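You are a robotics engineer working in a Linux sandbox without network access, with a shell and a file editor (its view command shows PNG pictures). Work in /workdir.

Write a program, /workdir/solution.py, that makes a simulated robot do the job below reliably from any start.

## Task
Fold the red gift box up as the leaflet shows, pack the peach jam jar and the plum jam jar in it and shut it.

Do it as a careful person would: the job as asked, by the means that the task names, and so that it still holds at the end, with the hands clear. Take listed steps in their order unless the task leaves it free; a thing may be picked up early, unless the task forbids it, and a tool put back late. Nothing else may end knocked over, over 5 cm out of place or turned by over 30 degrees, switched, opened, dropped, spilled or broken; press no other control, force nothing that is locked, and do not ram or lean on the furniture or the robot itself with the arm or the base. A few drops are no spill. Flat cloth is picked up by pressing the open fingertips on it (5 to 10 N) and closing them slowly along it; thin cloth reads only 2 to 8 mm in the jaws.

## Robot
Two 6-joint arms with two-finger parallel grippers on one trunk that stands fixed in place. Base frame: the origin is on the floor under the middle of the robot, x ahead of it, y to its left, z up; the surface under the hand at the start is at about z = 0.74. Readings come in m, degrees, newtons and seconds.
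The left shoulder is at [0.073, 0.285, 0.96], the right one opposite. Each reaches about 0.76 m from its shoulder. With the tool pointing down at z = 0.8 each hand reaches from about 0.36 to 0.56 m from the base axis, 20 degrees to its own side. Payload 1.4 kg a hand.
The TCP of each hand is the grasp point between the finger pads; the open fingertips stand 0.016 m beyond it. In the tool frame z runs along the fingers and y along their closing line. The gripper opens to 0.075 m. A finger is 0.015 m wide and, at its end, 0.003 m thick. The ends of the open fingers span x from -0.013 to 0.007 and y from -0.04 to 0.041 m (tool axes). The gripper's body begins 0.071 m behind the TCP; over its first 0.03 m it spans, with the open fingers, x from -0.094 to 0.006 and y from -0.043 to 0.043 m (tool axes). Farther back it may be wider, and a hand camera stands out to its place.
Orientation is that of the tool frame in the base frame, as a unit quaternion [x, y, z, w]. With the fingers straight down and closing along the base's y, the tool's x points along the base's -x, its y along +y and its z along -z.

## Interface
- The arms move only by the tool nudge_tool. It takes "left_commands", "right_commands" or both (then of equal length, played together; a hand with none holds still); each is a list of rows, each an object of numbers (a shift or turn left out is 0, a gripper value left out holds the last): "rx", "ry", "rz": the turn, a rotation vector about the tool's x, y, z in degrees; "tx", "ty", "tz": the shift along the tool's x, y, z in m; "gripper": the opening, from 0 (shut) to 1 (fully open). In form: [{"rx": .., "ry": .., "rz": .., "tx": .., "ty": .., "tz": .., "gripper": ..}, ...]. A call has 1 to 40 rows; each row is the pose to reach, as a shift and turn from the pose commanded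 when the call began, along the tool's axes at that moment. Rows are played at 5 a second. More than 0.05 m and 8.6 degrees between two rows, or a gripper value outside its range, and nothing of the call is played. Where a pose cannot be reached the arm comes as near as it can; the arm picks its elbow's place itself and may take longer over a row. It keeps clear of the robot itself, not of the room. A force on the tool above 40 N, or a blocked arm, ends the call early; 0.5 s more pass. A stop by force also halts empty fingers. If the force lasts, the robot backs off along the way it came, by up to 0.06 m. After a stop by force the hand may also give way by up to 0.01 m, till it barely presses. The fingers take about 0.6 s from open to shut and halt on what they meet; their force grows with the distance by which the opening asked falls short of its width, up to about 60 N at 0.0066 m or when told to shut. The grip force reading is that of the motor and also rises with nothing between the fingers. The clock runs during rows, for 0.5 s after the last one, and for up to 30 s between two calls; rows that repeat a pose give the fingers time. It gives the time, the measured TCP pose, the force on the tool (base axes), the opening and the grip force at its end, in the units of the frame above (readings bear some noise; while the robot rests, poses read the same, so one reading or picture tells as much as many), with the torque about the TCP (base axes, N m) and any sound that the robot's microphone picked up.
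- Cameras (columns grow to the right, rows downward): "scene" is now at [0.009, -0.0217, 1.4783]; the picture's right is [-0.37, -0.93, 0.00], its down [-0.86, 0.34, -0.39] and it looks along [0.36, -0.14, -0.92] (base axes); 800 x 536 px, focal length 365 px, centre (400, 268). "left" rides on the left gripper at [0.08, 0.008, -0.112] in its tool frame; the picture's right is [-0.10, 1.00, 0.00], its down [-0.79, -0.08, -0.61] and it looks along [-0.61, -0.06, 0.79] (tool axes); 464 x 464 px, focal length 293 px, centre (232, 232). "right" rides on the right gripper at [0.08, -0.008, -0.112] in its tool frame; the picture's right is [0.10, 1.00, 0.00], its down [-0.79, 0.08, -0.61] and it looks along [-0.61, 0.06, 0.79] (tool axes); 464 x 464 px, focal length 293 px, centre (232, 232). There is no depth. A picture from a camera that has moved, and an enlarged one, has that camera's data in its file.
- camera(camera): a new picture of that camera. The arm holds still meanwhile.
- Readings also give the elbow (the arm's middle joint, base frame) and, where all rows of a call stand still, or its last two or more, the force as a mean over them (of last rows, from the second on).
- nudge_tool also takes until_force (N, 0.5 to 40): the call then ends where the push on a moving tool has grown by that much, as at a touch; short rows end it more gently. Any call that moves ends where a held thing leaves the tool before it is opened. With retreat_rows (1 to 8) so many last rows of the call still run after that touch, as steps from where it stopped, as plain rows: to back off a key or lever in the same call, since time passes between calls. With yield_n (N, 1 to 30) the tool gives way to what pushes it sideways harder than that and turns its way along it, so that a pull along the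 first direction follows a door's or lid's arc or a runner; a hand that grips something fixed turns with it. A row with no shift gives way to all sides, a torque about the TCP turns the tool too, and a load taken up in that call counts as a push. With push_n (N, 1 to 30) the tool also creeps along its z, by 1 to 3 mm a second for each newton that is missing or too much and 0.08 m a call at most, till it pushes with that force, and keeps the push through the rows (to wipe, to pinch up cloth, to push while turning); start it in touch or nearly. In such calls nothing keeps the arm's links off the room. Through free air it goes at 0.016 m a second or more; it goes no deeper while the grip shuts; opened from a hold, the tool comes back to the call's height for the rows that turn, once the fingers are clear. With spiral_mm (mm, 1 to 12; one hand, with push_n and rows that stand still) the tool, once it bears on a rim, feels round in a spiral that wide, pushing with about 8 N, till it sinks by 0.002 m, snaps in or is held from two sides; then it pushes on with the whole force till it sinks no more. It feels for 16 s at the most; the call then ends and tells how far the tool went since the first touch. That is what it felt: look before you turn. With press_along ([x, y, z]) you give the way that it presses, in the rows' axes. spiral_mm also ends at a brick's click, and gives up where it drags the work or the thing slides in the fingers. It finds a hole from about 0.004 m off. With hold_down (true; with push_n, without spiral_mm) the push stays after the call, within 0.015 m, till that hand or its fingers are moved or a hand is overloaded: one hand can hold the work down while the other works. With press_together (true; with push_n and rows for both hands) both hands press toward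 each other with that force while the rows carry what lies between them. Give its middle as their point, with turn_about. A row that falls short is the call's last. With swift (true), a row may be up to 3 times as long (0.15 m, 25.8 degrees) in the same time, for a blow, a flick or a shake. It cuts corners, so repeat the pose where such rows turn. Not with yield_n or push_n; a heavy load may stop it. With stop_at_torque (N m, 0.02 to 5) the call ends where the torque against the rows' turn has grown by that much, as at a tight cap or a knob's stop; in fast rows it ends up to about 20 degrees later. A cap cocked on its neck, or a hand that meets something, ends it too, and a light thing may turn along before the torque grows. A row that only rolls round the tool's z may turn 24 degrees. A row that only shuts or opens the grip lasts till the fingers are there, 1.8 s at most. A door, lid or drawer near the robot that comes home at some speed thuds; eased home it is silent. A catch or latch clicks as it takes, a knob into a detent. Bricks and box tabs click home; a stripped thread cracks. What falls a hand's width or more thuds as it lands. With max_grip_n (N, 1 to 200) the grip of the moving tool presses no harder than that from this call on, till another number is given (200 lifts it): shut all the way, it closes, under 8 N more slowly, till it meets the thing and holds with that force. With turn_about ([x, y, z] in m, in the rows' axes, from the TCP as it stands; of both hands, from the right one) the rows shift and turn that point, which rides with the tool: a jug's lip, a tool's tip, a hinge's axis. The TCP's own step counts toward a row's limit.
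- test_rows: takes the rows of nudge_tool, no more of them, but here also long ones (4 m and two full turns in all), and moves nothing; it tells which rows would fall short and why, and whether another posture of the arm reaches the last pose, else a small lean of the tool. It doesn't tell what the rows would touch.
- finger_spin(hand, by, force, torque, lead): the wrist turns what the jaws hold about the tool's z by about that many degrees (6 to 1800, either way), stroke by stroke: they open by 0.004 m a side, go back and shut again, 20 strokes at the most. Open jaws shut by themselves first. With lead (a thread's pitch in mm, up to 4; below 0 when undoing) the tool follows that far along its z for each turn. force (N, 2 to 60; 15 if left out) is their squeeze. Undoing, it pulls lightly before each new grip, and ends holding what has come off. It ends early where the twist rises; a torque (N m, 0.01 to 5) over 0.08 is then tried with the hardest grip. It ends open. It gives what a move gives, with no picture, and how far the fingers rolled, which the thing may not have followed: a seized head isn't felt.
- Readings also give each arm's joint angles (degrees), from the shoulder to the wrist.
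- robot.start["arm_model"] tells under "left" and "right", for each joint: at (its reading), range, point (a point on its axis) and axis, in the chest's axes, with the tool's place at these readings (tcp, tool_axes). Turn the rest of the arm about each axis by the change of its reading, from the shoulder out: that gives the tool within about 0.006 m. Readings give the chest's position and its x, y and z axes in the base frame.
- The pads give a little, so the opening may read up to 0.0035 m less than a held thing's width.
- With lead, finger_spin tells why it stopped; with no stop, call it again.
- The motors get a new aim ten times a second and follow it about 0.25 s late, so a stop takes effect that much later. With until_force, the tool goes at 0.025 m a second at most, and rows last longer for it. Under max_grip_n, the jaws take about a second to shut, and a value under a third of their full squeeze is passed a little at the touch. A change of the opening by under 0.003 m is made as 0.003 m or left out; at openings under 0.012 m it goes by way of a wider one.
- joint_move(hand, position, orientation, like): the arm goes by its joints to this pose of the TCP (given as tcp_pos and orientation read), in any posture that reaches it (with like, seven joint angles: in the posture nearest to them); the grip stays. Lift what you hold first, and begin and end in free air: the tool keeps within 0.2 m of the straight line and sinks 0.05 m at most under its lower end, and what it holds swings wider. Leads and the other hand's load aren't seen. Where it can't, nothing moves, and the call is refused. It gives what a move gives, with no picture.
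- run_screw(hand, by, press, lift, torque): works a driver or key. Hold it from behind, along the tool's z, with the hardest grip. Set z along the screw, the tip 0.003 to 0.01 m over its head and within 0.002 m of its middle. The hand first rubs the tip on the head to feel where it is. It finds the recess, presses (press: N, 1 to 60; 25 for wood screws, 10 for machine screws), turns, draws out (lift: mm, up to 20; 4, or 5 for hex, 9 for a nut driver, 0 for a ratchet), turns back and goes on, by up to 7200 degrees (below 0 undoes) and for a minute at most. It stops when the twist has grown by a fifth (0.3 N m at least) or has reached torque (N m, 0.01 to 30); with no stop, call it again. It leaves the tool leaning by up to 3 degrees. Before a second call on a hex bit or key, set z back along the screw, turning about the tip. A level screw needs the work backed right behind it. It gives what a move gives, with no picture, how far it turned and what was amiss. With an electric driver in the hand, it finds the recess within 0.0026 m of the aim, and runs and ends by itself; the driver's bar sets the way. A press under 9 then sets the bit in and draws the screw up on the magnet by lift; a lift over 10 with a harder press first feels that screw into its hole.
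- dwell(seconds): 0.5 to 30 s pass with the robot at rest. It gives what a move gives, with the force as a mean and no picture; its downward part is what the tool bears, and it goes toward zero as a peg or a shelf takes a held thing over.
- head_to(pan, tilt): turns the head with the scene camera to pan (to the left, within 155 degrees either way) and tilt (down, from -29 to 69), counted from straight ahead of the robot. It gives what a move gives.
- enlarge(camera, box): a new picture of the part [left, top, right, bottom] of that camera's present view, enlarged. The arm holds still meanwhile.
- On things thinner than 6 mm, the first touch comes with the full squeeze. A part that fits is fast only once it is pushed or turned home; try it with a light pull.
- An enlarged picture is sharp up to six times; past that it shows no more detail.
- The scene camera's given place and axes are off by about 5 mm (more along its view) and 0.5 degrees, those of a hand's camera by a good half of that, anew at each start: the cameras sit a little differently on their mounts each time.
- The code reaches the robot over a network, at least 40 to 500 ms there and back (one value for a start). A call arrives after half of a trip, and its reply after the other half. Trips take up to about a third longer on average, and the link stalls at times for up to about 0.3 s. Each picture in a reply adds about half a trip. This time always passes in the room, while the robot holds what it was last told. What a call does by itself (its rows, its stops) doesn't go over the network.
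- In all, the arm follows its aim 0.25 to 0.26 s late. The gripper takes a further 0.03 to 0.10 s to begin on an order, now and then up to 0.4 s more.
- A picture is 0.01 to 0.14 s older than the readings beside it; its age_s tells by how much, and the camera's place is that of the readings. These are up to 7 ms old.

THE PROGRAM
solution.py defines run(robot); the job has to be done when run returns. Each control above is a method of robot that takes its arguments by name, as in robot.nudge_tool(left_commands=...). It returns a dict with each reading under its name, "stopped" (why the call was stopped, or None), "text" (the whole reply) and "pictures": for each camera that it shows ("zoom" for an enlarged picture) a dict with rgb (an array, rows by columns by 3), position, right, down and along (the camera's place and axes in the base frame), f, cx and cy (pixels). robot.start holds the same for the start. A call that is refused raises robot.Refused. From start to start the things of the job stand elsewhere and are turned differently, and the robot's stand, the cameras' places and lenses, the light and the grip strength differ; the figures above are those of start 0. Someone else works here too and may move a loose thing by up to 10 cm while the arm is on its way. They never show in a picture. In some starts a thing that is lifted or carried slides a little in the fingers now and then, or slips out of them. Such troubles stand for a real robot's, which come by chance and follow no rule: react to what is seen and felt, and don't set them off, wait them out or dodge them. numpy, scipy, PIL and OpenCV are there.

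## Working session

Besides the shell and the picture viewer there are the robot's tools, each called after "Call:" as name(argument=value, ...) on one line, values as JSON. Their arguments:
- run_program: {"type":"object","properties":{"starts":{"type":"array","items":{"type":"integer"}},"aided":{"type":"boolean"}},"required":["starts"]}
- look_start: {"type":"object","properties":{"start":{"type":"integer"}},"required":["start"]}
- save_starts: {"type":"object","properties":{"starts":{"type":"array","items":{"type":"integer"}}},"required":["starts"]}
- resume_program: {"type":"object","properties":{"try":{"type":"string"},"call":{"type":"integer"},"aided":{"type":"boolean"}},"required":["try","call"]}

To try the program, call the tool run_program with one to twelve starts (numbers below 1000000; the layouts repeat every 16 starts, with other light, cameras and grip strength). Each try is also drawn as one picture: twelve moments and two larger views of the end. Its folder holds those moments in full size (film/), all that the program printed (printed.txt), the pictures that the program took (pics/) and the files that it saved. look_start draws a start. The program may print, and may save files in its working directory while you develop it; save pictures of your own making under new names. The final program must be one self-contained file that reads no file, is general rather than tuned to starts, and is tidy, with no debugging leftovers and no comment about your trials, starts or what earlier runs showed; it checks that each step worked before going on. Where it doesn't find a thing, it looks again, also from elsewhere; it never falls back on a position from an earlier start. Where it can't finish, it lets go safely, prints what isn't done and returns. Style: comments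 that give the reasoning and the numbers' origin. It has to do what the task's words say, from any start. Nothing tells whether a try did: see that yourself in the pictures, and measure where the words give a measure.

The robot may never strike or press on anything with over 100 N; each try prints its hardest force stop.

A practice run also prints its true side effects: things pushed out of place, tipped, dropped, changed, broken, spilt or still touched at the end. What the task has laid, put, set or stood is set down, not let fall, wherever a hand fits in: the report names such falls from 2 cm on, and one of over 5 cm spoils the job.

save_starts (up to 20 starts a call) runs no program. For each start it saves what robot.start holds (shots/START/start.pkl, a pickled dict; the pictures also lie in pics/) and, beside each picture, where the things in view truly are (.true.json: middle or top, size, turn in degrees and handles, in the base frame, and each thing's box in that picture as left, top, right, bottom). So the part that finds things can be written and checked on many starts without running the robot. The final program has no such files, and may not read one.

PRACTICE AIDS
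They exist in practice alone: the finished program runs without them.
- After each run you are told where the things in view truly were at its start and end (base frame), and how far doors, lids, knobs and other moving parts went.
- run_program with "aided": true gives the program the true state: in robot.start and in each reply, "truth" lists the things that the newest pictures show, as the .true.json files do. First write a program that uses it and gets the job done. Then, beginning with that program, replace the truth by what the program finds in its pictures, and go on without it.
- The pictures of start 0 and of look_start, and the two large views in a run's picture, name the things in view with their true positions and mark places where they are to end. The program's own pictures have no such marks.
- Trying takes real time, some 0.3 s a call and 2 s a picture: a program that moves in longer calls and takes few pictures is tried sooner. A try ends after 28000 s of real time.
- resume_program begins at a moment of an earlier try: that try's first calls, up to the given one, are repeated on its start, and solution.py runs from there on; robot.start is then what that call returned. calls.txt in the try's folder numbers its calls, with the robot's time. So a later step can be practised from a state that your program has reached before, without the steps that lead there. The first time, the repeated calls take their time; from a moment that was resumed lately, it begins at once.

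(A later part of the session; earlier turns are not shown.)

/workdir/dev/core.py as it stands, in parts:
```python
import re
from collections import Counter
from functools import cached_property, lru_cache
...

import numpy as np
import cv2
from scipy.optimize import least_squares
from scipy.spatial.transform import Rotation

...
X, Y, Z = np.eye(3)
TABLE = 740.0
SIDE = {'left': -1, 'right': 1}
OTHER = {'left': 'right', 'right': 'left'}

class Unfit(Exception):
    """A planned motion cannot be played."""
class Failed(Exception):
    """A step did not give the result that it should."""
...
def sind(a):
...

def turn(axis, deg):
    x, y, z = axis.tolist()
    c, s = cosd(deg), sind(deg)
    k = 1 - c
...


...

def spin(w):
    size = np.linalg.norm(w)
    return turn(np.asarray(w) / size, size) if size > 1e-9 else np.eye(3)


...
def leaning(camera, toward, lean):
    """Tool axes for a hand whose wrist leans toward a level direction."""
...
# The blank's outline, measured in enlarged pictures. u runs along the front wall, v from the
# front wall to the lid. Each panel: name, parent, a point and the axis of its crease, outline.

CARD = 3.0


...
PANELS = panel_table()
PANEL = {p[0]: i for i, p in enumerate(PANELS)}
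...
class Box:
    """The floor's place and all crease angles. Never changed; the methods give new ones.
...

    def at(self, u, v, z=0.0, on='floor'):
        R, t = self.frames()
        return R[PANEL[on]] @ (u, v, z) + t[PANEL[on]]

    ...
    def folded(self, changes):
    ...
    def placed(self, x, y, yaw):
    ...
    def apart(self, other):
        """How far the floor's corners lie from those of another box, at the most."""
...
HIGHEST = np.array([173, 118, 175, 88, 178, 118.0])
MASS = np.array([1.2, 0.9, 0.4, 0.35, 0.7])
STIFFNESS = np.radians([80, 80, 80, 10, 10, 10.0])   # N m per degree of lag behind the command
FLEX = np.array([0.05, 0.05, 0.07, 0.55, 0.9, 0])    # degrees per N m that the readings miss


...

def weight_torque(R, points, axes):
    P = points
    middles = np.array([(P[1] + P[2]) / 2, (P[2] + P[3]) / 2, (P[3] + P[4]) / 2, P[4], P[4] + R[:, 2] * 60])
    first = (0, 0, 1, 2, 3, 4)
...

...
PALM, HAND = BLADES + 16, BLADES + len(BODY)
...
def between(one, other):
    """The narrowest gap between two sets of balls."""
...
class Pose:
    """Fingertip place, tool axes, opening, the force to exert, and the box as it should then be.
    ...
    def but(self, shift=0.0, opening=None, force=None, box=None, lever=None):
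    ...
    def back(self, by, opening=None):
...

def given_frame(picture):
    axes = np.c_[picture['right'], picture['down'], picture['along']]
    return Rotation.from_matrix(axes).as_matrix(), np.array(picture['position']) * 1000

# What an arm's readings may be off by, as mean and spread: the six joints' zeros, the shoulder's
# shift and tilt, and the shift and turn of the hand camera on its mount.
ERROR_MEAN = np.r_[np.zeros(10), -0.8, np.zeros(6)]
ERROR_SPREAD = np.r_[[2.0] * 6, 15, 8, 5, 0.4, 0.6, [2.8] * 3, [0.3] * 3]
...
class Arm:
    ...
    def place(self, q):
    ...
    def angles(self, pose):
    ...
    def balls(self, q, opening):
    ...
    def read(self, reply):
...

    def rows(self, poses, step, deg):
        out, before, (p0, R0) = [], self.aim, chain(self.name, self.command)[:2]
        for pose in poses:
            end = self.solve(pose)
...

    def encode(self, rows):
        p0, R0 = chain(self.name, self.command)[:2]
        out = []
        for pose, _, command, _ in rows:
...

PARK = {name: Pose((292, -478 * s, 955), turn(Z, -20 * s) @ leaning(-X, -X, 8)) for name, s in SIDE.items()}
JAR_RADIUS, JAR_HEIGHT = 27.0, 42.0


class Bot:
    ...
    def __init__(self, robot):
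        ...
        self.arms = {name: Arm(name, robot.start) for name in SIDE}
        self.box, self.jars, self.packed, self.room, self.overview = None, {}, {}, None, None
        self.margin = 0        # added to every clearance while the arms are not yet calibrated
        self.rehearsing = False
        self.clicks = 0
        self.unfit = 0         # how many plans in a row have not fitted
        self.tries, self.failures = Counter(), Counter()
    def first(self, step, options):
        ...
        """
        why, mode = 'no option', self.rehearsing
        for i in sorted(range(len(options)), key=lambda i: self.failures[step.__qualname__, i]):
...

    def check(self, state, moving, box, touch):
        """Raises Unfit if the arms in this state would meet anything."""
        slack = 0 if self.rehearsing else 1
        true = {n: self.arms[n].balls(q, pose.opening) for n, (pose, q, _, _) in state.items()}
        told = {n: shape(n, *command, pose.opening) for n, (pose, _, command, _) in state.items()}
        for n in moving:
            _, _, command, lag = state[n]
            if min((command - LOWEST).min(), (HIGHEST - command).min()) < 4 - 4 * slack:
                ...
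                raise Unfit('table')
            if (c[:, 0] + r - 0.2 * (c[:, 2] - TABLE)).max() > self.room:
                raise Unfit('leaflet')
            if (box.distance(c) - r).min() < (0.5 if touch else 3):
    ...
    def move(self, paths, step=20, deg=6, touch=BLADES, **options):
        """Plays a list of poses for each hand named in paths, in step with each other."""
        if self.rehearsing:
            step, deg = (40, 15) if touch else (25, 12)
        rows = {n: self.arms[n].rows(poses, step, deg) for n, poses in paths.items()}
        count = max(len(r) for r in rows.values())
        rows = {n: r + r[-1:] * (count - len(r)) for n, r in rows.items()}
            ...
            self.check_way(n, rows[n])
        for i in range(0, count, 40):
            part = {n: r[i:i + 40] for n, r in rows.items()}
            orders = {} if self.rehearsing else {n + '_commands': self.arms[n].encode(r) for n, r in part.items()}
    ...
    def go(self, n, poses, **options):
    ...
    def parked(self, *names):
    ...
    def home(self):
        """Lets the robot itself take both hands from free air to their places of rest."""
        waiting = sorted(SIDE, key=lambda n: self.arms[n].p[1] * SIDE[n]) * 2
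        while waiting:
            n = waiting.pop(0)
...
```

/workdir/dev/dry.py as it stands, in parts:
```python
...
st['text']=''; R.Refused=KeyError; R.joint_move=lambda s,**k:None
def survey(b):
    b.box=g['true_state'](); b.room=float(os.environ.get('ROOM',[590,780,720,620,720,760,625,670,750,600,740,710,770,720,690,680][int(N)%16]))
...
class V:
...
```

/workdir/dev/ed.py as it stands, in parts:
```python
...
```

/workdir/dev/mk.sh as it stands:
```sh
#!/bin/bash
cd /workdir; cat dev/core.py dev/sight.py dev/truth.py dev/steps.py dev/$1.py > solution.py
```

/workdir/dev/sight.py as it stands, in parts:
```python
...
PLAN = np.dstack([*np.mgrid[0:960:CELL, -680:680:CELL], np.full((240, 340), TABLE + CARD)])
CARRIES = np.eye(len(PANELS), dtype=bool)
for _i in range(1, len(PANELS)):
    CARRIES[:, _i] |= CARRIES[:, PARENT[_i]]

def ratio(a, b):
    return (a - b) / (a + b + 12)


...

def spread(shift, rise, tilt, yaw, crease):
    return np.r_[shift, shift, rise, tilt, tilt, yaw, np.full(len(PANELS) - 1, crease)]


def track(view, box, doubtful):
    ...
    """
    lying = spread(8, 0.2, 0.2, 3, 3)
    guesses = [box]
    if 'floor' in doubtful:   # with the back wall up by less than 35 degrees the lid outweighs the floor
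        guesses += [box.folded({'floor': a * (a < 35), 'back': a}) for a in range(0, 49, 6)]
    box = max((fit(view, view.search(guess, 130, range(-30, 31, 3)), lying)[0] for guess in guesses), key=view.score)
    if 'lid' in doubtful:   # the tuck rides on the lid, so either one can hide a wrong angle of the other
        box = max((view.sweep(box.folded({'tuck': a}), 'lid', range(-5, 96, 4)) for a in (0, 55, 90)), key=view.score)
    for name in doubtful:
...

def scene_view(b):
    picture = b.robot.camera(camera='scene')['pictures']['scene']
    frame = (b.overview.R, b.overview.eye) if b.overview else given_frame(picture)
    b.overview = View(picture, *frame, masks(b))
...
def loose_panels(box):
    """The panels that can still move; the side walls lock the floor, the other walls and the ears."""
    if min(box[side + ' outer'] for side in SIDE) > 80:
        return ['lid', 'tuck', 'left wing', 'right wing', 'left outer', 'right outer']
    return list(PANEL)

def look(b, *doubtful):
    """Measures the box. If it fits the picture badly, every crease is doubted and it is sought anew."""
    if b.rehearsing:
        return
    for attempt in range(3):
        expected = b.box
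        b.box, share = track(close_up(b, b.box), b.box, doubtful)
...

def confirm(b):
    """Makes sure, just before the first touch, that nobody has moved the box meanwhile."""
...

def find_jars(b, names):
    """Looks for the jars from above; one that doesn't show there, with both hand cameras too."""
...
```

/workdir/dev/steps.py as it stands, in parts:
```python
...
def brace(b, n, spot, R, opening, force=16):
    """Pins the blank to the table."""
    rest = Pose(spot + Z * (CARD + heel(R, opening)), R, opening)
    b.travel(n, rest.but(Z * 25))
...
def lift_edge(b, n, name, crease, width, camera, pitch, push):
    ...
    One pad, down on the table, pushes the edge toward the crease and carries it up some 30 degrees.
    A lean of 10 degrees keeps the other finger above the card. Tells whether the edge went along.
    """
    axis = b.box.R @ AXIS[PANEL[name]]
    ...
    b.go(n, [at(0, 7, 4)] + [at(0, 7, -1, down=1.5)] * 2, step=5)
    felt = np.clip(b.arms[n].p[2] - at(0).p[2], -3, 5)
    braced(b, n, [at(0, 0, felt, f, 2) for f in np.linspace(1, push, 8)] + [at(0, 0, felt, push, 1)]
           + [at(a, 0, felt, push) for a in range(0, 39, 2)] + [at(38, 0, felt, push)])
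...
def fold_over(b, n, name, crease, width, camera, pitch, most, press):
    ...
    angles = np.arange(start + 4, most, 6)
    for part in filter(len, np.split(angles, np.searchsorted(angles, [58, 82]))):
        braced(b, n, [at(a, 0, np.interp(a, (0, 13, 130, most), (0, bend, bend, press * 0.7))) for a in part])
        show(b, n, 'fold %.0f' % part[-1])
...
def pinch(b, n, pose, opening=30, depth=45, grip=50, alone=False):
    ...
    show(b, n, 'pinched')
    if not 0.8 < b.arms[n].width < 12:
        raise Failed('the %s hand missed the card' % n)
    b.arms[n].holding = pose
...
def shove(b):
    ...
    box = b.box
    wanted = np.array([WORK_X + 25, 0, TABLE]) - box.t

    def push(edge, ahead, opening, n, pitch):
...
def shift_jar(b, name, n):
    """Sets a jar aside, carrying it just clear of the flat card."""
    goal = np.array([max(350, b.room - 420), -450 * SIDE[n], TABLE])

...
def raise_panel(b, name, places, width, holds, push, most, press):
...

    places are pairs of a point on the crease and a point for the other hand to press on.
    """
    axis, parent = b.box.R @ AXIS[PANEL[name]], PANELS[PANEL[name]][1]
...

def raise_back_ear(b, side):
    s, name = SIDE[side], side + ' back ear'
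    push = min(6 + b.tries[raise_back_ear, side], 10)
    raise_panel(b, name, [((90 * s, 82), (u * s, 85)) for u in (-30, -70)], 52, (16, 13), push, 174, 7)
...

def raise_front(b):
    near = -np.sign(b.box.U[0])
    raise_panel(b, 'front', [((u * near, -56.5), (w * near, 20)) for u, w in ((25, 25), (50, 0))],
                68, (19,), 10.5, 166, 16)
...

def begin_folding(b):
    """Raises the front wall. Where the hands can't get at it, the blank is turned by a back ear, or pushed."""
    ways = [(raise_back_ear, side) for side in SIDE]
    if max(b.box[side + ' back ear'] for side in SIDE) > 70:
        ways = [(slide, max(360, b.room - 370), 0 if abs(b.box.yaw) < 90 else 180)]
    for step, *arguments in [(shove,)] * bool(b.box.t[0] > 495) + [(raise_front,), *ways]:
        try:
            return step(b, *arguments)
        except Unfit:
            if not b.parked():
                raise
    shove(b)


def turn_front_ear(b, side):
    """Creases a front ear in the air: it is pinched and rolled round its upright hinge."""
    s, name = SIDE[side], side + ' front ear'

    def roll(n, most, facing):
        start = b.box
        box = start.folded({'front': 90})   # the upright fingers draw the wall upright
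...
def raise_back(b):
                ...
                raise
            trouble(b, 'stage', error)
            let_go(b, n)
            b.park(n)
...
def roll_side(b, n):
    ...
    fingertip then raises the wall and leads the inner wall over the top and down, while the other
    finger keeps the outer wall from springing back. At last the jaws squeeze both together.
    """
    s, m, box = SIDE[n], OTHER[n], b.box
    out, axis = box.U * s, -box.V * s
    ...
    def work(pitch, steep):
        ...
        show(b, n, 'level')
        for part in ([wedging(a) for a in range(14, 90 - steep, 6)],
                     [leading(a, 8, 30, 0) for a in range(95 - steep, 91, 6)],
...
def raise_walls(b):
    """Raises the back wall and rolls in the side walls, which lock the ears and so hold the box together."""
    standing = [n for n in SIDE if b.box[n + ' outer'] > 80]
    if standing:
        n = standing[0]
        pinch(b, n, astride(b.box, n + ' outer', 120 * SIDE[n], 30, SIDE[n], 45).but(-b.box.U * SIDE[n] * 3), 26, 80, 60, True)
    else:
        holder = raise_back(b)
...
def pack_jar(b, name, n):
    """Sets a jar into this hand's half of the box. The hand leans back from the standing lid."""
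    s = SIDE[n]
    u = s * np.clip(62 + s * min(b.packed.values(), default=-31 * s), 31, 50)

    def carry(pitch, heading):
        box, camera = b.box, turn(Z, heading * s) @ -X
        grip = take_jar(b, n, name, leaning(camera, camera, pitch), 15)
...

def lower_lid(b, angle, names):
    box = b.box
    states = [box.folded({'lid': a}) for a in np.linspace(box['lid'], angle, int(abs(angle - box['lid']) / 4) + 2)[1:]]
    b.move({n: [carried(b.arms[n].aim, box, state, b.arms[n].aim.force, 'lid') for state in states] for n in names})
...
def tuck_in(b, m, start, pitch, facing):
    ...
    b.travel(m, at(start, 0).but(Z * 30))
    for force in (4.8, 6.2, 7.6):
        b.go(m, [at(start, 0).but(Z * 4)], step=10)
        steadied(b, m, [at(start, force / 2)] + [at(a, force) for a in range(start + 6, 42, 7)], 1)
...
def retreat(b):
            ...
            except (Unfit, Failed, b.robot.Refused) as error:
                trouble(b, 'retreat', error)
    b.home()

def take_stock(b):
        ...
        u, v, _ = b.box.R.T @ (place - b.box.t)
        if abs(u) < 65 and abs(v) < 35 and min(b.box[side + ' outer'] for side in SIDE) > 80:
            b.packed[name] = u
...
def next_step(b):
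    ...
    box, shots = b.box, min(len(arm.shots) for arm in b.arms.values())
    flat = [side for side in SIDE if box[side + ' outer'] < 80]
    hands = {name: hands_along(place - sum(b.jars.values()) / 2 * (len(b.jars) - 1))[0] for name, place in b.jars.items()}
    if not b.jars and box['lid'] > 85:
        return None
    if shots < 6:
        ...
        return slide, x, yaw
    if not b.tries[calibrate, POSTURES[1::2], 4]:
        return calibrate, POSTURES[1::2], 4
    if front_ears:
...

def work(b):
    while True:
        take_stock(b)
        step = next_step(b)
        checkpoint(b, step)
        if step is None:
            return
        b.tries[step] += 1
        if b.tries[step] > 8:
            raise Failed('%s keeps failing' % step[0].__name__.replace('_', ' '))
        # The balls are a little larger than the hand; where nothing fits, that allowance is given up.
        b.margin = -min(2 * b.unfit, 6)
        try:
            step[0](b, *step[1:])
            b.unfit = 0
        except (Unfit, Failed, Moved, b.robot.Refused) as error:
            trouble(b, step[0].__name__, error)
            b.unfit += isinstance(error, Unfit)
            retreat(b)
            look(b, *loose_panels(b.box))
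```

```bash
cd /workdir; export OMP_NUM_THREADS=1; python3 - <<'E'
import sys; sys.path.insert(0,'dev')
from ed import *
edit('dev/core.py',[
("""import re
from collections""",'''"""Folds the gift box from its flat blank, packs the two jars in it and shuts it.

The program keeps a model of the box, the floor's place and the angle of each crease, and measures
it in the scene camera's pictures after every step. What to do next is judged from that model
alone, so a step that has not worked, or a thing that has been moved, is simply taken up again.
Each step is rehearsed on models of the arms and the box, in one posture after another, and only
a posture that fits is played. The arms' readings are off by some degrees, so they are calibrated
first, with the hand cameras and the flat blank as their target.

The order is the leaflet's: front and back wall up, ears in, side walls up and rolled in, jars in,
wings and tuck folded, lid shut. The ears are creased before the back wall is raised, since that
wall has to be held from then on.
"""
import re
from collections'''),
("""    def at(self, u, v, z=0.0, on='floor'):
""","""    def flat_sides(self):
        \"\"\"The side walls that are still to be rolled in. One that isn't latched falls back to 45 degrees.\"\"\"
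        return [side for side in SIDE if self[side + ' outer'] < 70]

    def at(self, u, v, z=0.0, on='floor'):
"""),
("# added to every clearance while the arms are not yet calibrated","# added to every clearance"),
("""        self.rehearsing = False
        self.clicks = 0
""","""        self.rehearsing = None  # or 'quick', which leaves out the ways through the air, or 'full'
        self.clicks = 0
"""),
("""        self.margin = 0        #""","""        self.margin = 0         #"""),
("""        self.unfit = 0         #""","""        self.unfit = 0          #"""),
])
between('dev/core.py',"        why, mode = 'no option', self.rehearsing","    def check(self, state",'''        why = 'no posture fits'
        for i in sorted(range(len(options)), key=lambda i: self.failures[step.__qualname__, i]):
            saved = [dict(vars(arm)) for arm in self.arms.values()], self.box, self.jars, self.rehearsing
            try:
                if self.rehearsing:
                    return step(*options[i])
                for self.rehearsing in ('quick', 'full'):
                    step(*options[i])
                    self.restore(*saved)
            except Exception as error:
                self.restore(*saved)
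                if not isinstance(error, Unfit):
                    raise
                why = str(error)
                trace(self, step, options[i], why)
                continue
            trace(self, step, options[i], None)
            try:
                return step(*options[i])
            except (Failed, Unfit):
                self.failures[step.__qualname__, i] += 1
                raise
        raise Unfit(why)

    def restore(self, arms, *knowledge):
        for arm, state in zip(self.arms.values(), arms):
            vars(arm).update(state)
        self.box, self.jars, self.rehearsing = knowledge

''')
edit('dev/sight.py',[
("""    if min(box[side + ' outer'] for side in SIDE) > 80:
        return ['lid', 'tuck', 'left wing', 'right wing', 'left outer', 'right outer']
    return list(PANEL)""","""    return list(PANEL) if box.flat_sides() else ['lid', 'tuck', 'left wing', 'right wing']"""),
("""        guesses += [box.folded({'floor': a * (a < 35), 'back': a}) for a in range(0, 49, 6)]
""","""        guesses += [box.folded({'floor': a * (a < 35), 'back': a}) for a in range(0, 49, 6)]
    elif 'lid' in doubtful:   # where the lid and the tuck come to rest when they are let go too early
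        guesses += [box.folded({'lid': a, 'tuck': k}) for a in (27, 50) for k in (0, 58)]
"""),
])
between('dev/sight.py',"    for attempt in range(3):\n        expected = b.box","def confirm(b)",'''    results, box = [], b.box
    for _ in range(3):
        expected = box
        box, share = track(close_up(b, expected), expected, doubtful)
        results.append((share, box))
        if share >= 0.55 and box.apart(expected) < 30:
            b.box = box
            return
        if share < 0.55:
            doubtful = loose_panels(expected)
        if share < 0.3:
            box = scene_view(b).search(expected, 600, range(-60, 61, 6))
    b.box = max(results, key=lambda result: result[0])[1]


''')
between('dev/sight.py',"def find_jars(b, names):","def survey(b)",'''def views(b):
    """Views of the table: from the head, from the hands at rest, then with each hand out of its place."""
    yield scene_view(b)
    for n in SIDE:
        yield hand_view(b, n)[0]
    for n, s in SIDE.items():
        b.first(b.travel, [(n, Pose((x, -260 * s, 1000), leaning(-X, -X, 8))) for x in (380, 330, 280)])
        pair = scene_view(b), hand_view(b, n)[0]
        b.park(n)
        yield from pair


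def find_jars(b, names):
    """Looks for the jars, from one place after another, till each of them has shown plainly."""
    for view in views(b):
        spots = {name: spot_jar(view, name, np.array([400, 0, TABLE]), 560) for name in names}
        b.jars = {**b.jars, **{name: place for name, (place, plain) in spots.items() if plain > 0.22}}
        names = [name for name in names if spots[name][1] <= 0.22]
        if not names:
            return
    raise Failed('the %s jar is not to be seen' % names[0])


''')
edit('dev/steps.py',[
("""    wanted = np.array([WORK_X + 25, 0, TABLE]) - box.t
""","""    wanted = fitted(b, box.placed(WORK_X + 25, 0, box.yaw)).t - box.t
"""),
("""    standing = [n for n in SIDE if b.box[n + ' outer'] > 80]
    if standing:
        n = standing[0]
        pinch(b, n, astride(b.box, n + ' outer', 120 * SIDE[n], 30, SIDE[n], 45).but(-b.box.U * SIDE[n] * 3), 26, 80, 60, True)
""","""    if len(b.box.flat_sides()) == 1:
        n = OTHER[b.box.flat_sides()[0]]
        grip = astride(b.box, n + ' outer', 120 * SIDE[n], 30, SIDE[n], 45).but(-b.box.U * SIDE[n] * 3)
        pinch(b, n, grip, 26, 80, 60, alone=True)
"""),
("""abs(v) < 35 and min(b.box[side + ' outer'] for side in SIDE) > 80:""","""abs(v) < 35 and not b.box.flat_sides():"""),
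("""    flat = [side for side in SIDE if box[side + ' outer'] < 80]
    hands = {name: hands_along(place - sum(b.jars.values()) / 2 * (len(b.jars) - 1))[0] for name, place in b.jars.items()}
""","""    flat = box.flat_sides()
    middle = sum(b.jars.values()) / 2 if len(b.jars) == 2 else 0   # of two jars, each hand takes one
    hands = {name: hands_along(place - middle)[0] for name, place in b.jars.items()}
"""),
])
between('dev/steps.py','def begin_folding(b):','def turn_front_ear','''def begin_folding(b):
    """Raises the front wall, for which the blank has to lie sideways in front of the robot.

    Where the hands can't get at the wall, the blank is pushed there, or turned by a back ear.
    """
    box = b.box
    if max(box[side + ' back ear'] for side in SIDE) > 70:
        ways = [(slide, max(360, b.room - 370), 0 if abs(box.yaw) < 90 else 180)]
    else:
        ways = [(shove,)] * (abs(sind(box.yaw)) < 0.5) + [(raise_back_ear, side) for side in SIDE]
    for step, *arguments in [(shove,)] * bool(box.t[0] > 495) + [(raise_front,), *ways]:
        try:
            return step(b, *arguments)
        except Unfit:
            if not b.parked():
                raise
    shove(b)


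''')
s=open('dev/steps.py').read(); i=s.index('def work(b):\n    while True')
s=s[:i]+'''def work(b):
    while True:
        take_stock(b)
        step = next_step(b)
        checkpoint(b, step)
        if step is None:
            return
        title = ' '.join([*step[0].__name__.split('_'), *(word for word in step[1:] if isinstance(word, str))])
        b.tries[step] += 1
        if b.tries[step] > 12:
            raise Failed('"%s" keeps failing' % title)
        print(title)
        # The balls are a little larger than the hand; where nothing fits, that allowance is given up.
        b.margin = -min(2 * b.unfit, 6)
        try:
            step[0](b, *step[1:])
            b.unfit = 0
        except (Unfit, Failed, Moved, b.robot.Refused) as error:
            print('    broken off:', error)
            trouble(b, step[0].__name__, error)
            b.unfit += isinstance(error, Unfit)
            retreat(b)
            look(b, *loose_panels(b.box))
'''
s=s.replace("""                trouble(b, 'retreat', error)
""","""                print('    the %s hand could not be led away: %s' % (n, error))
                trouble(b, 'retreat', error)
""").replace("""            trouble(b, 'stage', error)
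""","""            print('    gripping anew:', error)
            trouble(b, 'stage', error)
""")
open('dev/steps.py','w').write(s)
open('dev/end.py','w').write('''

def undone(b):
    """What is missing from the finished box, as it was last seen."""
    box = b.box or Box(np.eye(3), np.zeros(3))
    return (['the %s wall is not up' % wall for wall in ('front', 'back') if box[wall] < 70]
            + ['the %s wall is not rolled in' % side for side in box.flat_sides()]
            + ['the %s jar is not packed' % name for name in JARS if name not in b.packed]
            + ['the lid is not shut'])


def run(robot):
    b = Bot(robot)
    try:
        b.home()
        survey(b)
        work(b)
        print('Done: the box is folded, holds both jars and is shut.')
    except Exception as error:
        print('Giving up: %s. Not done: %s.' % (error, '; '.join(undone(b))))
        if b.box:
            retreat(b)
''')
open('dev/final.py','w').write('''import re,ast,builtins
s=''.join(open('/workdir/dev/%s.py'%f).read() for f in('core','sight','steps','end'))
s=re.sub(r'(?m)^ *(show|trace|spy|shot|jarlog|checkpoint|trouble)\\(.*\\)\\n','',s)
t=ast.parse(s); open('/workdir/solution.py','w').write(s)
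names={n.id for n in ast.walk(t) if isinstance(n,ast.Name) and isinstance(n.ctx,ast.Load)}|{n.attr for n in ast.walk(t) if isinstance(n,ast.Attribute)}
bound={n.id for n in ast.walk(t) if isinstance(n,ast.Name) and isinstance(n.ctx,ast.Store)}|{n.name for n in ast.walk(t) if isinstance(n,(ast.FunctionDef,ast.ClassDef,ast.ExceptHandler))}|{n.arg for n in ast.walk(t) if isinstance(n,ast.arg)}|{(a.asname or a.name) for n in ast.walk(t) if isinstance(n,(ast.Import,ast.ImportFrom)) for a in n.names}
print('undefined',{n.id for n in ast.walk(t) if isinstance(n,ast.Name)}-bound-set(dir(builtins)),'unused',bound-names)
print(s.count('\\n'),'lines; long:',[i+1 for i,l in enumerate(s.split('\\n')) if len(l)>120])
''')
E
python3 dev/final.py; dev/mk.sh all; cat dev/dryall.sh; sed -n 70,108p dev/dry.py
```

```text
undefined set() unused {None, '__getitem__', '_', 'run', '__init__'}
1855 lines; long: [559, 1298, 1419, 1453, 1717]
#!/bin/bash
cd /workdir; export OMP_NUM_THREADS=1
echo ${@:-0 1 2 3 4 5 6 7 8 9 10 11 12 13 14 15} | tr ' ' '\n' | xargs -P2 -I{} sh -c 'python3 dev/dry.py {} > /tmp/dry{}.txt 2>&1'
for s in ${@:-0 1 2 3 4 5 6 7 8 9 10 11 12 13 14 15}; do echo "$s: $(grep '^Error\|TOO LONG' /tmp/dry$s.txt | cut -c1-150) $(grep '^--' /tmp/dry$s.txt | awk '{print $2}' | sed 's/shift_jar_.*/J/; s/calibrate/C/; s/begin_folding/F/; s/slide/S/; s/turn_front_ear.*/e/; s/raise_back_ear.*/b/; s/raise_walls/W/; s/pack_jar.*/P/; s/shut_lid.*/L/; s/side1//' | tr -d '\n') $(tail -1 /tmp/dry$s.txt)"; done
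                if str(e)=='other arm':
                    (a,ra),(bb,rb)=[G['shape'](n,*state[n][1],state[n][0].opening) for n in state]; D=np.linalg.norm(a[:,None]-bb,axis=2)-ra[:,None]-rb
                    msg+=' balls %s d=%.0f'%(np.unravel_index(D.argmin(),D.shape),D.min())
                print('WHY',b.rehearsing,e,msg,[(f.name,f.lineno) for f in fr if f.name not in('first','run','main','go','move','<lambda>','<module>')][-2:],{k:round(box[k]) for k in G['PANEL'] if 'outer' in k or 'inner' in k or k in('lid','back','tuck') if abs(box[k])>1})
            raise
    G['Bot'].check=chk
if os.environ.get('LAG'):
    oldc=G['Bot'].check; LAGS={}
    def chk2(b,state,moving,box,touch):
        oldc(b,state,moving,box,touch)
        if not b.rehearsing:
            k='/'.join([f.name for f in traceback.extract_stack() if f.filename.endswith('solution.py') and f.name not in('first','run','main','go','move','<lambda>','<module>','work')][-3:])
            for n in moving:
                l=state[n][3]
                (p0,R0),(p1,R1)=[G['chain'](n,q)[:2] for q in(state[n][2]-l,state[n][2])]; l=np.r_[np.linalg.norm(p1-R1[:,2]*16-p0+R0[:,2]*16),np.linalg.norm(G['rotvec'](R0.T@R1)),l,state[n][2]]
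                if np.abs(l[0])>LAGS.get((k,n),[0])[0]: LAGS[k,n]=l
    G['Bot'].check=chk2
if os.environ.get('CK'):
    run_,call_=os.environ['CK'].split(':'); 
    def main_(r):
        b=G['resume'](r,run_,int(call_))
        if os.environ.get('AT'): b.box=b.box.placed(*eval(os.environ['AT']))
        b.box=b.box.folded(eval(os.environ.get('FOLD','{}'))); G['work'](b)
    G['main']=main_
t0=time.time()
try: G['run'](R())
except Exception as e: print('Error',repr(e),[f.name for f in traceback.extract_tb(e.__traceback__) if f.name not in('first','<module>')][:8],traceback.extract_tb(e.__traceback__)[-1].lineno)
L=open('log.txt').read().split('\n'); c=collections.Counter()
for l in L:
    if l.startswith('FIT') and ('shoot' in l or 'lambda' in l): continue
    if l.startswith('   no'): c[l.split()[1]+':'+l.split('] ')[-1]]+=1
    else:
        if c and not os.environ.get('Q'): print('    no',dict(c))
        c.clear()
        print(l[:170])
print('rows',R.rows,'calls',R.calls,'sim~',R.rows*.2+R.calls*.9,'cpu %.0f'%(time.time()-t0))
if os.environ.get('LAG'):
    for k,l in LAGS.items():
        if l[0]>float(os.environ['LAG']): print('LAG',k,l[:2],l[2:8],l[8:].round())
```

```bash
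cd /workdir; export OMP_NUM_THREADS=1; python3 dev/final.py >/dev/null; awk 'length>120{print NR": "$0}' solution.py; dev/mk.sh all; time dev/dryall.sh
```

```text
559:         way = np.array([arm.balls(q, pose.opening)[0][:HAND] for pose, q, *_ in [(arm.aim, arm.angles(arm.aim)), *rows]])
1298:     b.first(push, [(*edge, n, pitch) for edge in sorted(edges, key=lambda edge: -wanted @ edge[1]) if wanted @ edge[1] > 20
1419:         b.go(n, [carried(grip, box, box.folded({name: a}), on=name) for a in [*np.arange(most, rest, -7), rest]], deg=8.3)
1453:         states = {a: box.folded({'floor': max(tipped - a, 0), 'back': max(a, tipped)}) for a in np.linspace(start, most, 12)}
1717:         pinch(b, m, Pose(b.box.at(66 * SIDE[m], 205, CARD / 2, 'lid'), from_side(b.box, m, *posture)), 36, 70, alone=True)
0:  CJJFFFSCeSeSbWPPLdone rows 2632 calls 240 sim~ 742.4 cpu 21
1:  CJFFSCeeeebbWPPLdone rows 2626 calls 239 sim~ 740.3000000000001 cpu 20
2:  CJJFFFSCeeeebWPPLdone rows 2715 calls 249 sim~ 767.1 cpu 24
3:  CJFFFSCeSeSbWPPLdone rows 2555 calls 232 sim~ 719.8 cpu 19
4:  CJJFSCeeeebbWPPLdone rows 2594 calls 243 sim~ 737.5000000000001 cpu 20
5:  CJJFFFSCeeeebWPPLdone rows 2695 calls 249 sim~ 763.1 cpu 30
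6:  CJJFSCeSeSbbWPPLdone rows 2496 calls 233 sim~ 708.9000000000001 cpu 22
7:  CJJFSCeeeebbWPPLdone rows 2627 calls 245 sim~ 745.9 cpu 22
8:  CJJFSSCeeeebbWPPLdone rows 2670 calls 248 sim~ 757.2 cpu 23
9:  CJJFFFSCeSeSbWPPLdone rows 2602 calls 239 sim~ 735.5 cpu 19
10:  CJJFSSCeeeebbWPPLdone rows 2676 calls 249 sim~ 759.3000000000001 cpu 20
11:  CJJFFFFSCeeeebWPPLdone rows 2742 calls 255 sim~ 777.9 cpu 26
12:  CJJFSCeeeebbWPPLdone rows 2630 calls 242 sim~ 743.8 cpu 18
13:  CJJFFFFSCeeeebWPPLdone rows 2731 calls 255 sim~ 775.7 cpu 26
14:  CJFSCeeeebbWPPLdone rows 2548 calls 235 sim~ 721.1 cpu 20
15:  CJJFSCeeeebbWPPLdone rows 2589 calls 242 sim~ 735.6000000000001 cpu 19
real	3m5.644s
user	5m49.815s
sys	0m3.861s
```

```bash
cd /workdir; export OMP_NUM_THREADS=1; python3 - <<'E'
import sys; sys.path.insert(0,'dev')
from ed import *
edit('dev/core.py',[
("""import numpy as np
import cv2
""","""import cv2
import numpy as np
"""),
("TABLE = 740.0\nSIDE = {'left': -1, 'right': 1}\n","TABLE = 740.0   # the table's top, as the task gives it\nSIDE = {'left': -1, 'right': 1}\n"),
("""def turn(axis, deg):
""","""def turn(axis, deg):
    \"\"\"The rotation about a unit axis; written out, since rehearsals need it very often.\"\"\"
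"""),
("""def spin(w):
""","""def spin(w):
    \"\"\"The rotation of a rotation vector.\"\"\"
"""),
("""# front wall to the lid. Each panel: name, parent, a point and the axis of its crease, outline.
""","""# front wall to the lid. Each panel: name, parent, a point and the axis of its crease, outline.
# A side wall is a chain of three: outer wall, narrow top, inner wall.
"""),
("CARD = 3.0\n","CARD = 3.0   # thickness\n"),
("""    def at(self, u, v, z=0.0, on='floor'):
""","""    def at(self, u, v, z=0.0, on='floor'):
        \"\"\"Where a point of the blank now is; z counts from the outer face of the panel that it is on.\"\"\"
"""),
("""MASS = np.array([1.2, 0.9, 0.4, 0.35, 0.7])
STIFFNESS = np.radians([80, 80, 80, 10, 10, 10.0])   # N m per degree of lag behind the command
FLEX = np.array([0.05, 0.05, 0.07, 0.55, 0.9, 0])    # degrees per N m that the readings miss
""","""# The joints are soft. These three are properties of the arm, measured by the force readings and the hand cameras.
MASS = np.array([1.2, 0.9, 0.4, 0.35, 0.7])          # kg, from the upper arm to the hand
STIFFNESS = np.radians([80, 80, 80, 10, 10, 10.0])   # N m per degree of lag behind the command
FLEX = np.array([0.05, 0.05, 0.07, 0.55, 0.9, 0])    # degrees per N m that the readings miss
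"""),
("""def weight_torque(R, points, axes):
""","""def weight_torque(R, points, axes):
    \"\"\"N m that the weight of the links beyond it puts on each joint.\"\"\"
"""),
("""def given_frame(picture):
""","""def given_frame(picture):
    \"\"\"A camera's axes and place, as the robot reads them.\"\"\"
"""),
("""# shift and tilt, and the shift and turn of the hand camera on its mount.
""","""# shift and tilt, and the shift and turn of the hand camera on its mount. The spreads add up to the
# 2 to 6 degrees at the fingertips and the 3 mm and 0.3 degrees at the camera that the maker states.
"""),
("""    def rows(self, poses, step, deg):
""","""    def rows(self, poses, step, deg):
        \"\"\"The poses and their solutions, with more in between so that no row is over step and deg long.\"\"\"
"""),
("""    def encode(self, rows):
""","""    def encode(self, rows):
        \"\"\"The rows as nudge_tool takes them: from the last command, in its tool axes, for the TCP.\"\"\"
"""),
("""PARK = {name: Pose((292, -478 * s, 955), turn(Z, -20 * s) @ leaning(-X, -X, 8)) for name, s in SIDE.items()}
JAR_RADIUS, JAR_HEIGHT = 27.0, 42.0
""","""# At rest the hands are out of the scene camera's way, and each has the whole middle to itself.
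PARK = {name: Pose((292, -478 * s, 955), turn(Z, -20 * s) @ leaning(-X, -X, 8)) for name, s in SIDE.items()}
JAR_RADIUS, JAR_HEIGHT = 27.0, 42.0   # measured in pictures and by the jaws
"""),
("""        self.box, self.jars, self.packed, self.room, self.overview = None, {}, {}, None, None
""","""        self.box, self.overview = None, None
        self.jars = {}          # the places of those that stand on the table
        self.packed = {}        # the u of those in the box
        self.room = None        # the x of the leaflet's foot
"""),
("""        self.clicks = 0
""","""        self.clicks = 0         # heard so far; each tab clicks once
"""),
("""        \"\"\"Raises Unfit if the arms in this state would meet anything.\"\"\"
""","""        \"\"\"Raises Unfit if the arms in this state would meet anything.

        What has passed its rehearsal is checked more loosely when it is played, so that the few
        millimetres by which the two differ cannot break off a step half way.
        \"\"\"
"""),
("""            if (c[:, 0] + r - 0.2 * (c[:, 2] - TABLE)).max() > self.room:
""","""            if (c[:, 0] + r - 0.2 * (c[:, 2] - TABLE)).max() > self.room:   # it leans back
"""),
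("""        way = np.array([arm.balls(q, pose.opening)[0][:HAND] for pose, q, *_ in [(arm.aim, arm.angles(arm.aim)), *rows]])
""","""        rows = [(arm.aim, arm.angles(arm.aim)), *rows]
        way = np.array([arm.balls(q, pose.opening)[0][:HAND] for pose, q, *_ in rows])
"""),
("""        \"\"\"Plays a list of poses for each hand named in paths, in step with each other.\"\"\"
""","""        \"\"\"Plays a list of poses for each hand named in paths, in step with each other.

        A row lasts 0.2 s, so step and deg set the speed, and a repeated pose is a pause.
        \"\"\"
"""),
("""        for i in range(0, count, 40):
""","""        for i in range(0, count, 40):   # the most rows of a call
"""),
("""        waiting = sorted(SIDE, key=lambda n: self.arms[n].p[1] * SIDE[n]) * 2
""","""        # The outer hand goes first, and one that the other hand has barred gets a second turn.
        waiting = sorted(SIDE, key=lambda n: self.arms[n].p[1] * SIDE[n]) * 2
"""),
])
edit('dev/sight.py',[
("CARRIES = np.eye(len(PANELS), dtype=bool)\n","CARRIES = np.eye(len(PANELS), dtype=bool)   # which panels each crease moves\n"),
("""def ratio(a, b):
""","""def ratio(a, b):
    \"\"\"The contrast of two colour channels, whatever the brightness; it fades out in the dark.\"\"\"
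"""),
("""def spread(shift, rise, tilt, yaw, crease):
""","""def spread(shift, rise, tilt, yaw, crease):
    \"\"\"The sigma for fit.\"\"\"
"""),
("""    lying = spread(8, 0.2, 0.2, 3, 3)
""","""    lying = spread(8, 0.2, 0.2, 3, 3)
    far = 130   # somebody may have moved it by 100 mm
"""),
("view.search(guess, 130, range","view.search(guess, far, range"),
("""    \"\"\"Measures the box. If it fits the picture badly, every crease is doubted and it is sought anew.\"\"\"
""","""    \"\"\"Measures the box. If it fits the picture badly, every crease is doubted and it is sought anew.

    A model that is right finds 60 to 95 % of its edges; the others lie red on red.
    \"\"\"
"""),
("""def scene_view(b):
""","""def scene_view(b):
    \"\"\"A picture of the whole table. The head stays put, so the camera's corrected place holds on.\"\"\"
"""),
])
edit('dev/steps.py',[
("""    \"\"\"Pins the blank to the table.\"\"\"
""","""    \"\"\"Pins the blank to the table, where it slides at about a third of this force.\"\"\"
"""),
("""    \"\"\"N mm to bend a crease: it yields at 13 degrees, with 1.15 for each mm of its length.\"\"\"""",
 """    \"\"\"N mm to bend a crease of this card: it yields at 13 degrees, with 1.15 for each mm of its length.\"\"\""""),
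("""    A lean of 10 degrees keeps the other finger above the card. Tells whether the edge went along.
""","""    The push has to be over twice the bending force, as the pad's friction is about 0.45. A lean of
    10 degrees keeps the other finger above the card. Tells whether the edge went along.
"""),
("""    felt = np.clip(b.arms[n].p[2] - at(0).p[2], -3, 5)
""","""    felt = np.clip(b.arms[n].p[2] - at(0).p[2], -3, 5)   # how much higher than expected the table is
"""),
("""    for part in filter(len, np.split(angles, np.searchsorted(angles, [58, 82]))):
""","""    for part in filter(len, np.split(angles, np.searchsorted(angles, [58, 82]))):   # with two stops to check
"""),
("""    if not 0.8 < b.arms[n].width < 12:
""","""    if not 0.8 < b.arms[n].width < 12:   # one to three thicknesses, less the pads' give
"""),
("""    b.first(push, [(*edge, n, pitch) for edge in sorted(edges, key=lambda edge: -wanted @ edge[1]) if wanted @ edge[1] > 20
                   for n in hands_along(edge[0]) for pitch in (8, 20, 0, 32)])
""","""    edges = sorted((edge for edge in edges if wanted @ edge[1] > 20), key=lambda edge: -wanted @ edge[1])
    b.first(push, [(*edge, n, pitch) for edge in edges for n in hands_along(edge[0]) for pitch in (8, 20, 0, 32)])
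"""),
("""    \"\"\"Sets a jar aside, carrying it just clear of the flat card.\"\"\"
""","""    \"\"\"Sets a jar aside, out of the circle that the blank sweeps, carrying it just clear of the flat card.\"\"\"
"""),
("""    places are pairs of a point on the crease and a point for the other hand to press on.
""","""    places are pairs of a point on the crease and a point for the other hand to press on, with one
    of the forces in holds. push lifts the edge; press holds the panel down at the angle most.
"""),
("""def raise_back_ear(b, side):
""","""def raise_back_ear(b, side):
    \"\"\"Folded flat, to 174 degrees, an ear comes to rest at 93. Each new attempt pushes harder.\"\"\"
"""),
("""def raise_front(b):
""","""def raise_front(b):
    \"\"\"Folded to 166 degrees, as far as its ears allow, the wall comes to rest at 89.\"\"\"
"""),
("""        b.go(n, [carried(grip, box, box.folded({name: a}), on=name) for a in [*np.arange(most, rest, -7), rest]], deg=8.3)
""","""        angles = [*np.arange(most, rest, -7), rest]
        b.go(n, [carried(grip, box, box.folded({name: a}), on=name) for a in angles], deg=8.3)
"""),
("""    \"\"\"Creases a front ear in the air: it is pinched and rolled round its upright hinge.\"\"\"
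""","""    \"\"\"Creases a front ear in the air: it is pinched and rolled round its upright hinge.

    The wrist cannot roll it all the way from where it points outward, so this may take two goes.
    \"\"\"
"""),
("""        states = {a: box.folded({'floor': max(tipped - a, 0), 'back': max(a, tipped)}) for a in np.linspace(start, most, 12)}
""","""        states = {a: box.folded({'floor': max(tipped - a, 0), 'back': max(a, tipped)})
                  for a in np.linspace(start, most, 12)}
"""),
("""    finger keeps the outer wall from springing back. At last the jaws squeeze both together.
""","""    finger keeps the outer wall from springing back. At last the jaws squeeze both together.
    Places across the box are those of the blank: the wall's crease is at 93, its free edge at 234.
"""),
("""        for part in ([wedging(a)""","""        # The soft arm trails its rows; between these parts it catches up.
        for part in ([wedging(a)"""),
("""    \"\"\"Sets a jar into this hand's half of the box. The hand leans back from the standing lid.\"\"\"
""","""    \"\"\"Sets a jar into this hand's half of the box. The hand leans back from the standing lid.

    The jars' middles are 62 mm apart, which leaves 8 mm between them. A jar stays just above the
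    table till it is beside the box, and passes 14 mm over the wall.
    \"\"\"
"""),
("""def lower_lid(b, angle, names):
""","""def lower_lid(b, angle, names):
    \"\"\"Turns the lid about its hinge with the hands that hold it.\"\"\"
"""),
("""    for force in (4.8, 6.2, 7.6):
""","""    for force in (4.8, 6.2, 7.6):   # its crease needs 3.9 N at the finger's 46 mm
"""),
("""        pinch(b, m, Pose(b.box.at(66 * SIDE[m], 205, CARD / 2, 'lid'), from_side(b.box, m, *posture)), 36, 70, alone=True)
""","""        grip = Pose(b.box.at(66 * SIDE[m], 205, CARD / 2, 'lid'), from_side(b.box, m, *posture))
        pinch(b, m, grip, 36, 70, alone=True)
"""),
("""    if not b.jars and box['lid'] > 85:
""","""    if not b.jars and box['lid'] > 85:   # a lid whose tuck isn't in springs back to under 70 degrees
"""),
("""    if not b.tries[calibrate, POSTURES[1::2], 4]:
""","""    if not b.tries[calibrate, POSTURES[1::2], 4]:   # once more, now that the blank lies where the fine work is done
"""),
("""def work(b):
    while True:
""","""def work(b):
    \"\"\"Looks, does the next step, and looks again, till the box is shut.\"\"\"
    while True:
"""),
])
E
python3 dev/final.py; grep -n -i 'start\|trial\|run[s ]\|debug\|dev' solution.py | grep '#\|"""' ; dev/mk.sh all; Q=1 python3 dev/dry.py 4 | tail -3; python3 dev/final.py; python3 -c "import solution"; cp solution.py dev/old/final_v1.py
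```

```text
undefined set() unused {None, '__getitem__', '__init__', 'run', '_'}
1903 lines; long: []
100:# The blank's outline, measured in enlarged pictures. u runs along the front wall, v from the
224:# Link lengths and joint ranges are those of robot.start["arm_model"]. Poses here are those of
895:    """The box as a view shows it, starting from what was expected, and the share of its edges found.
1215:    start = max(box[name] - 5, 370 / width)   # the edge is at least 6.5 mm up
1450:        box = start.folded({'front': 90})   # the upright fingers draw the wall upright
-- done [403.   0.] -90 front=89 back=88 lid=90 tuck=90 LFE=91 LBE=93 LO=90 LT=81 LI=99 LW=172 RFE=91 RBE=93 RO=90 RT=81 RI=99 RW=92

rows 2594 calls 243 sim~ 737.5000000000001 cpu 20
undefined set() unused {None, 'run', '_', '__getitem__', '__init__'}
1903 lines; long: []
```

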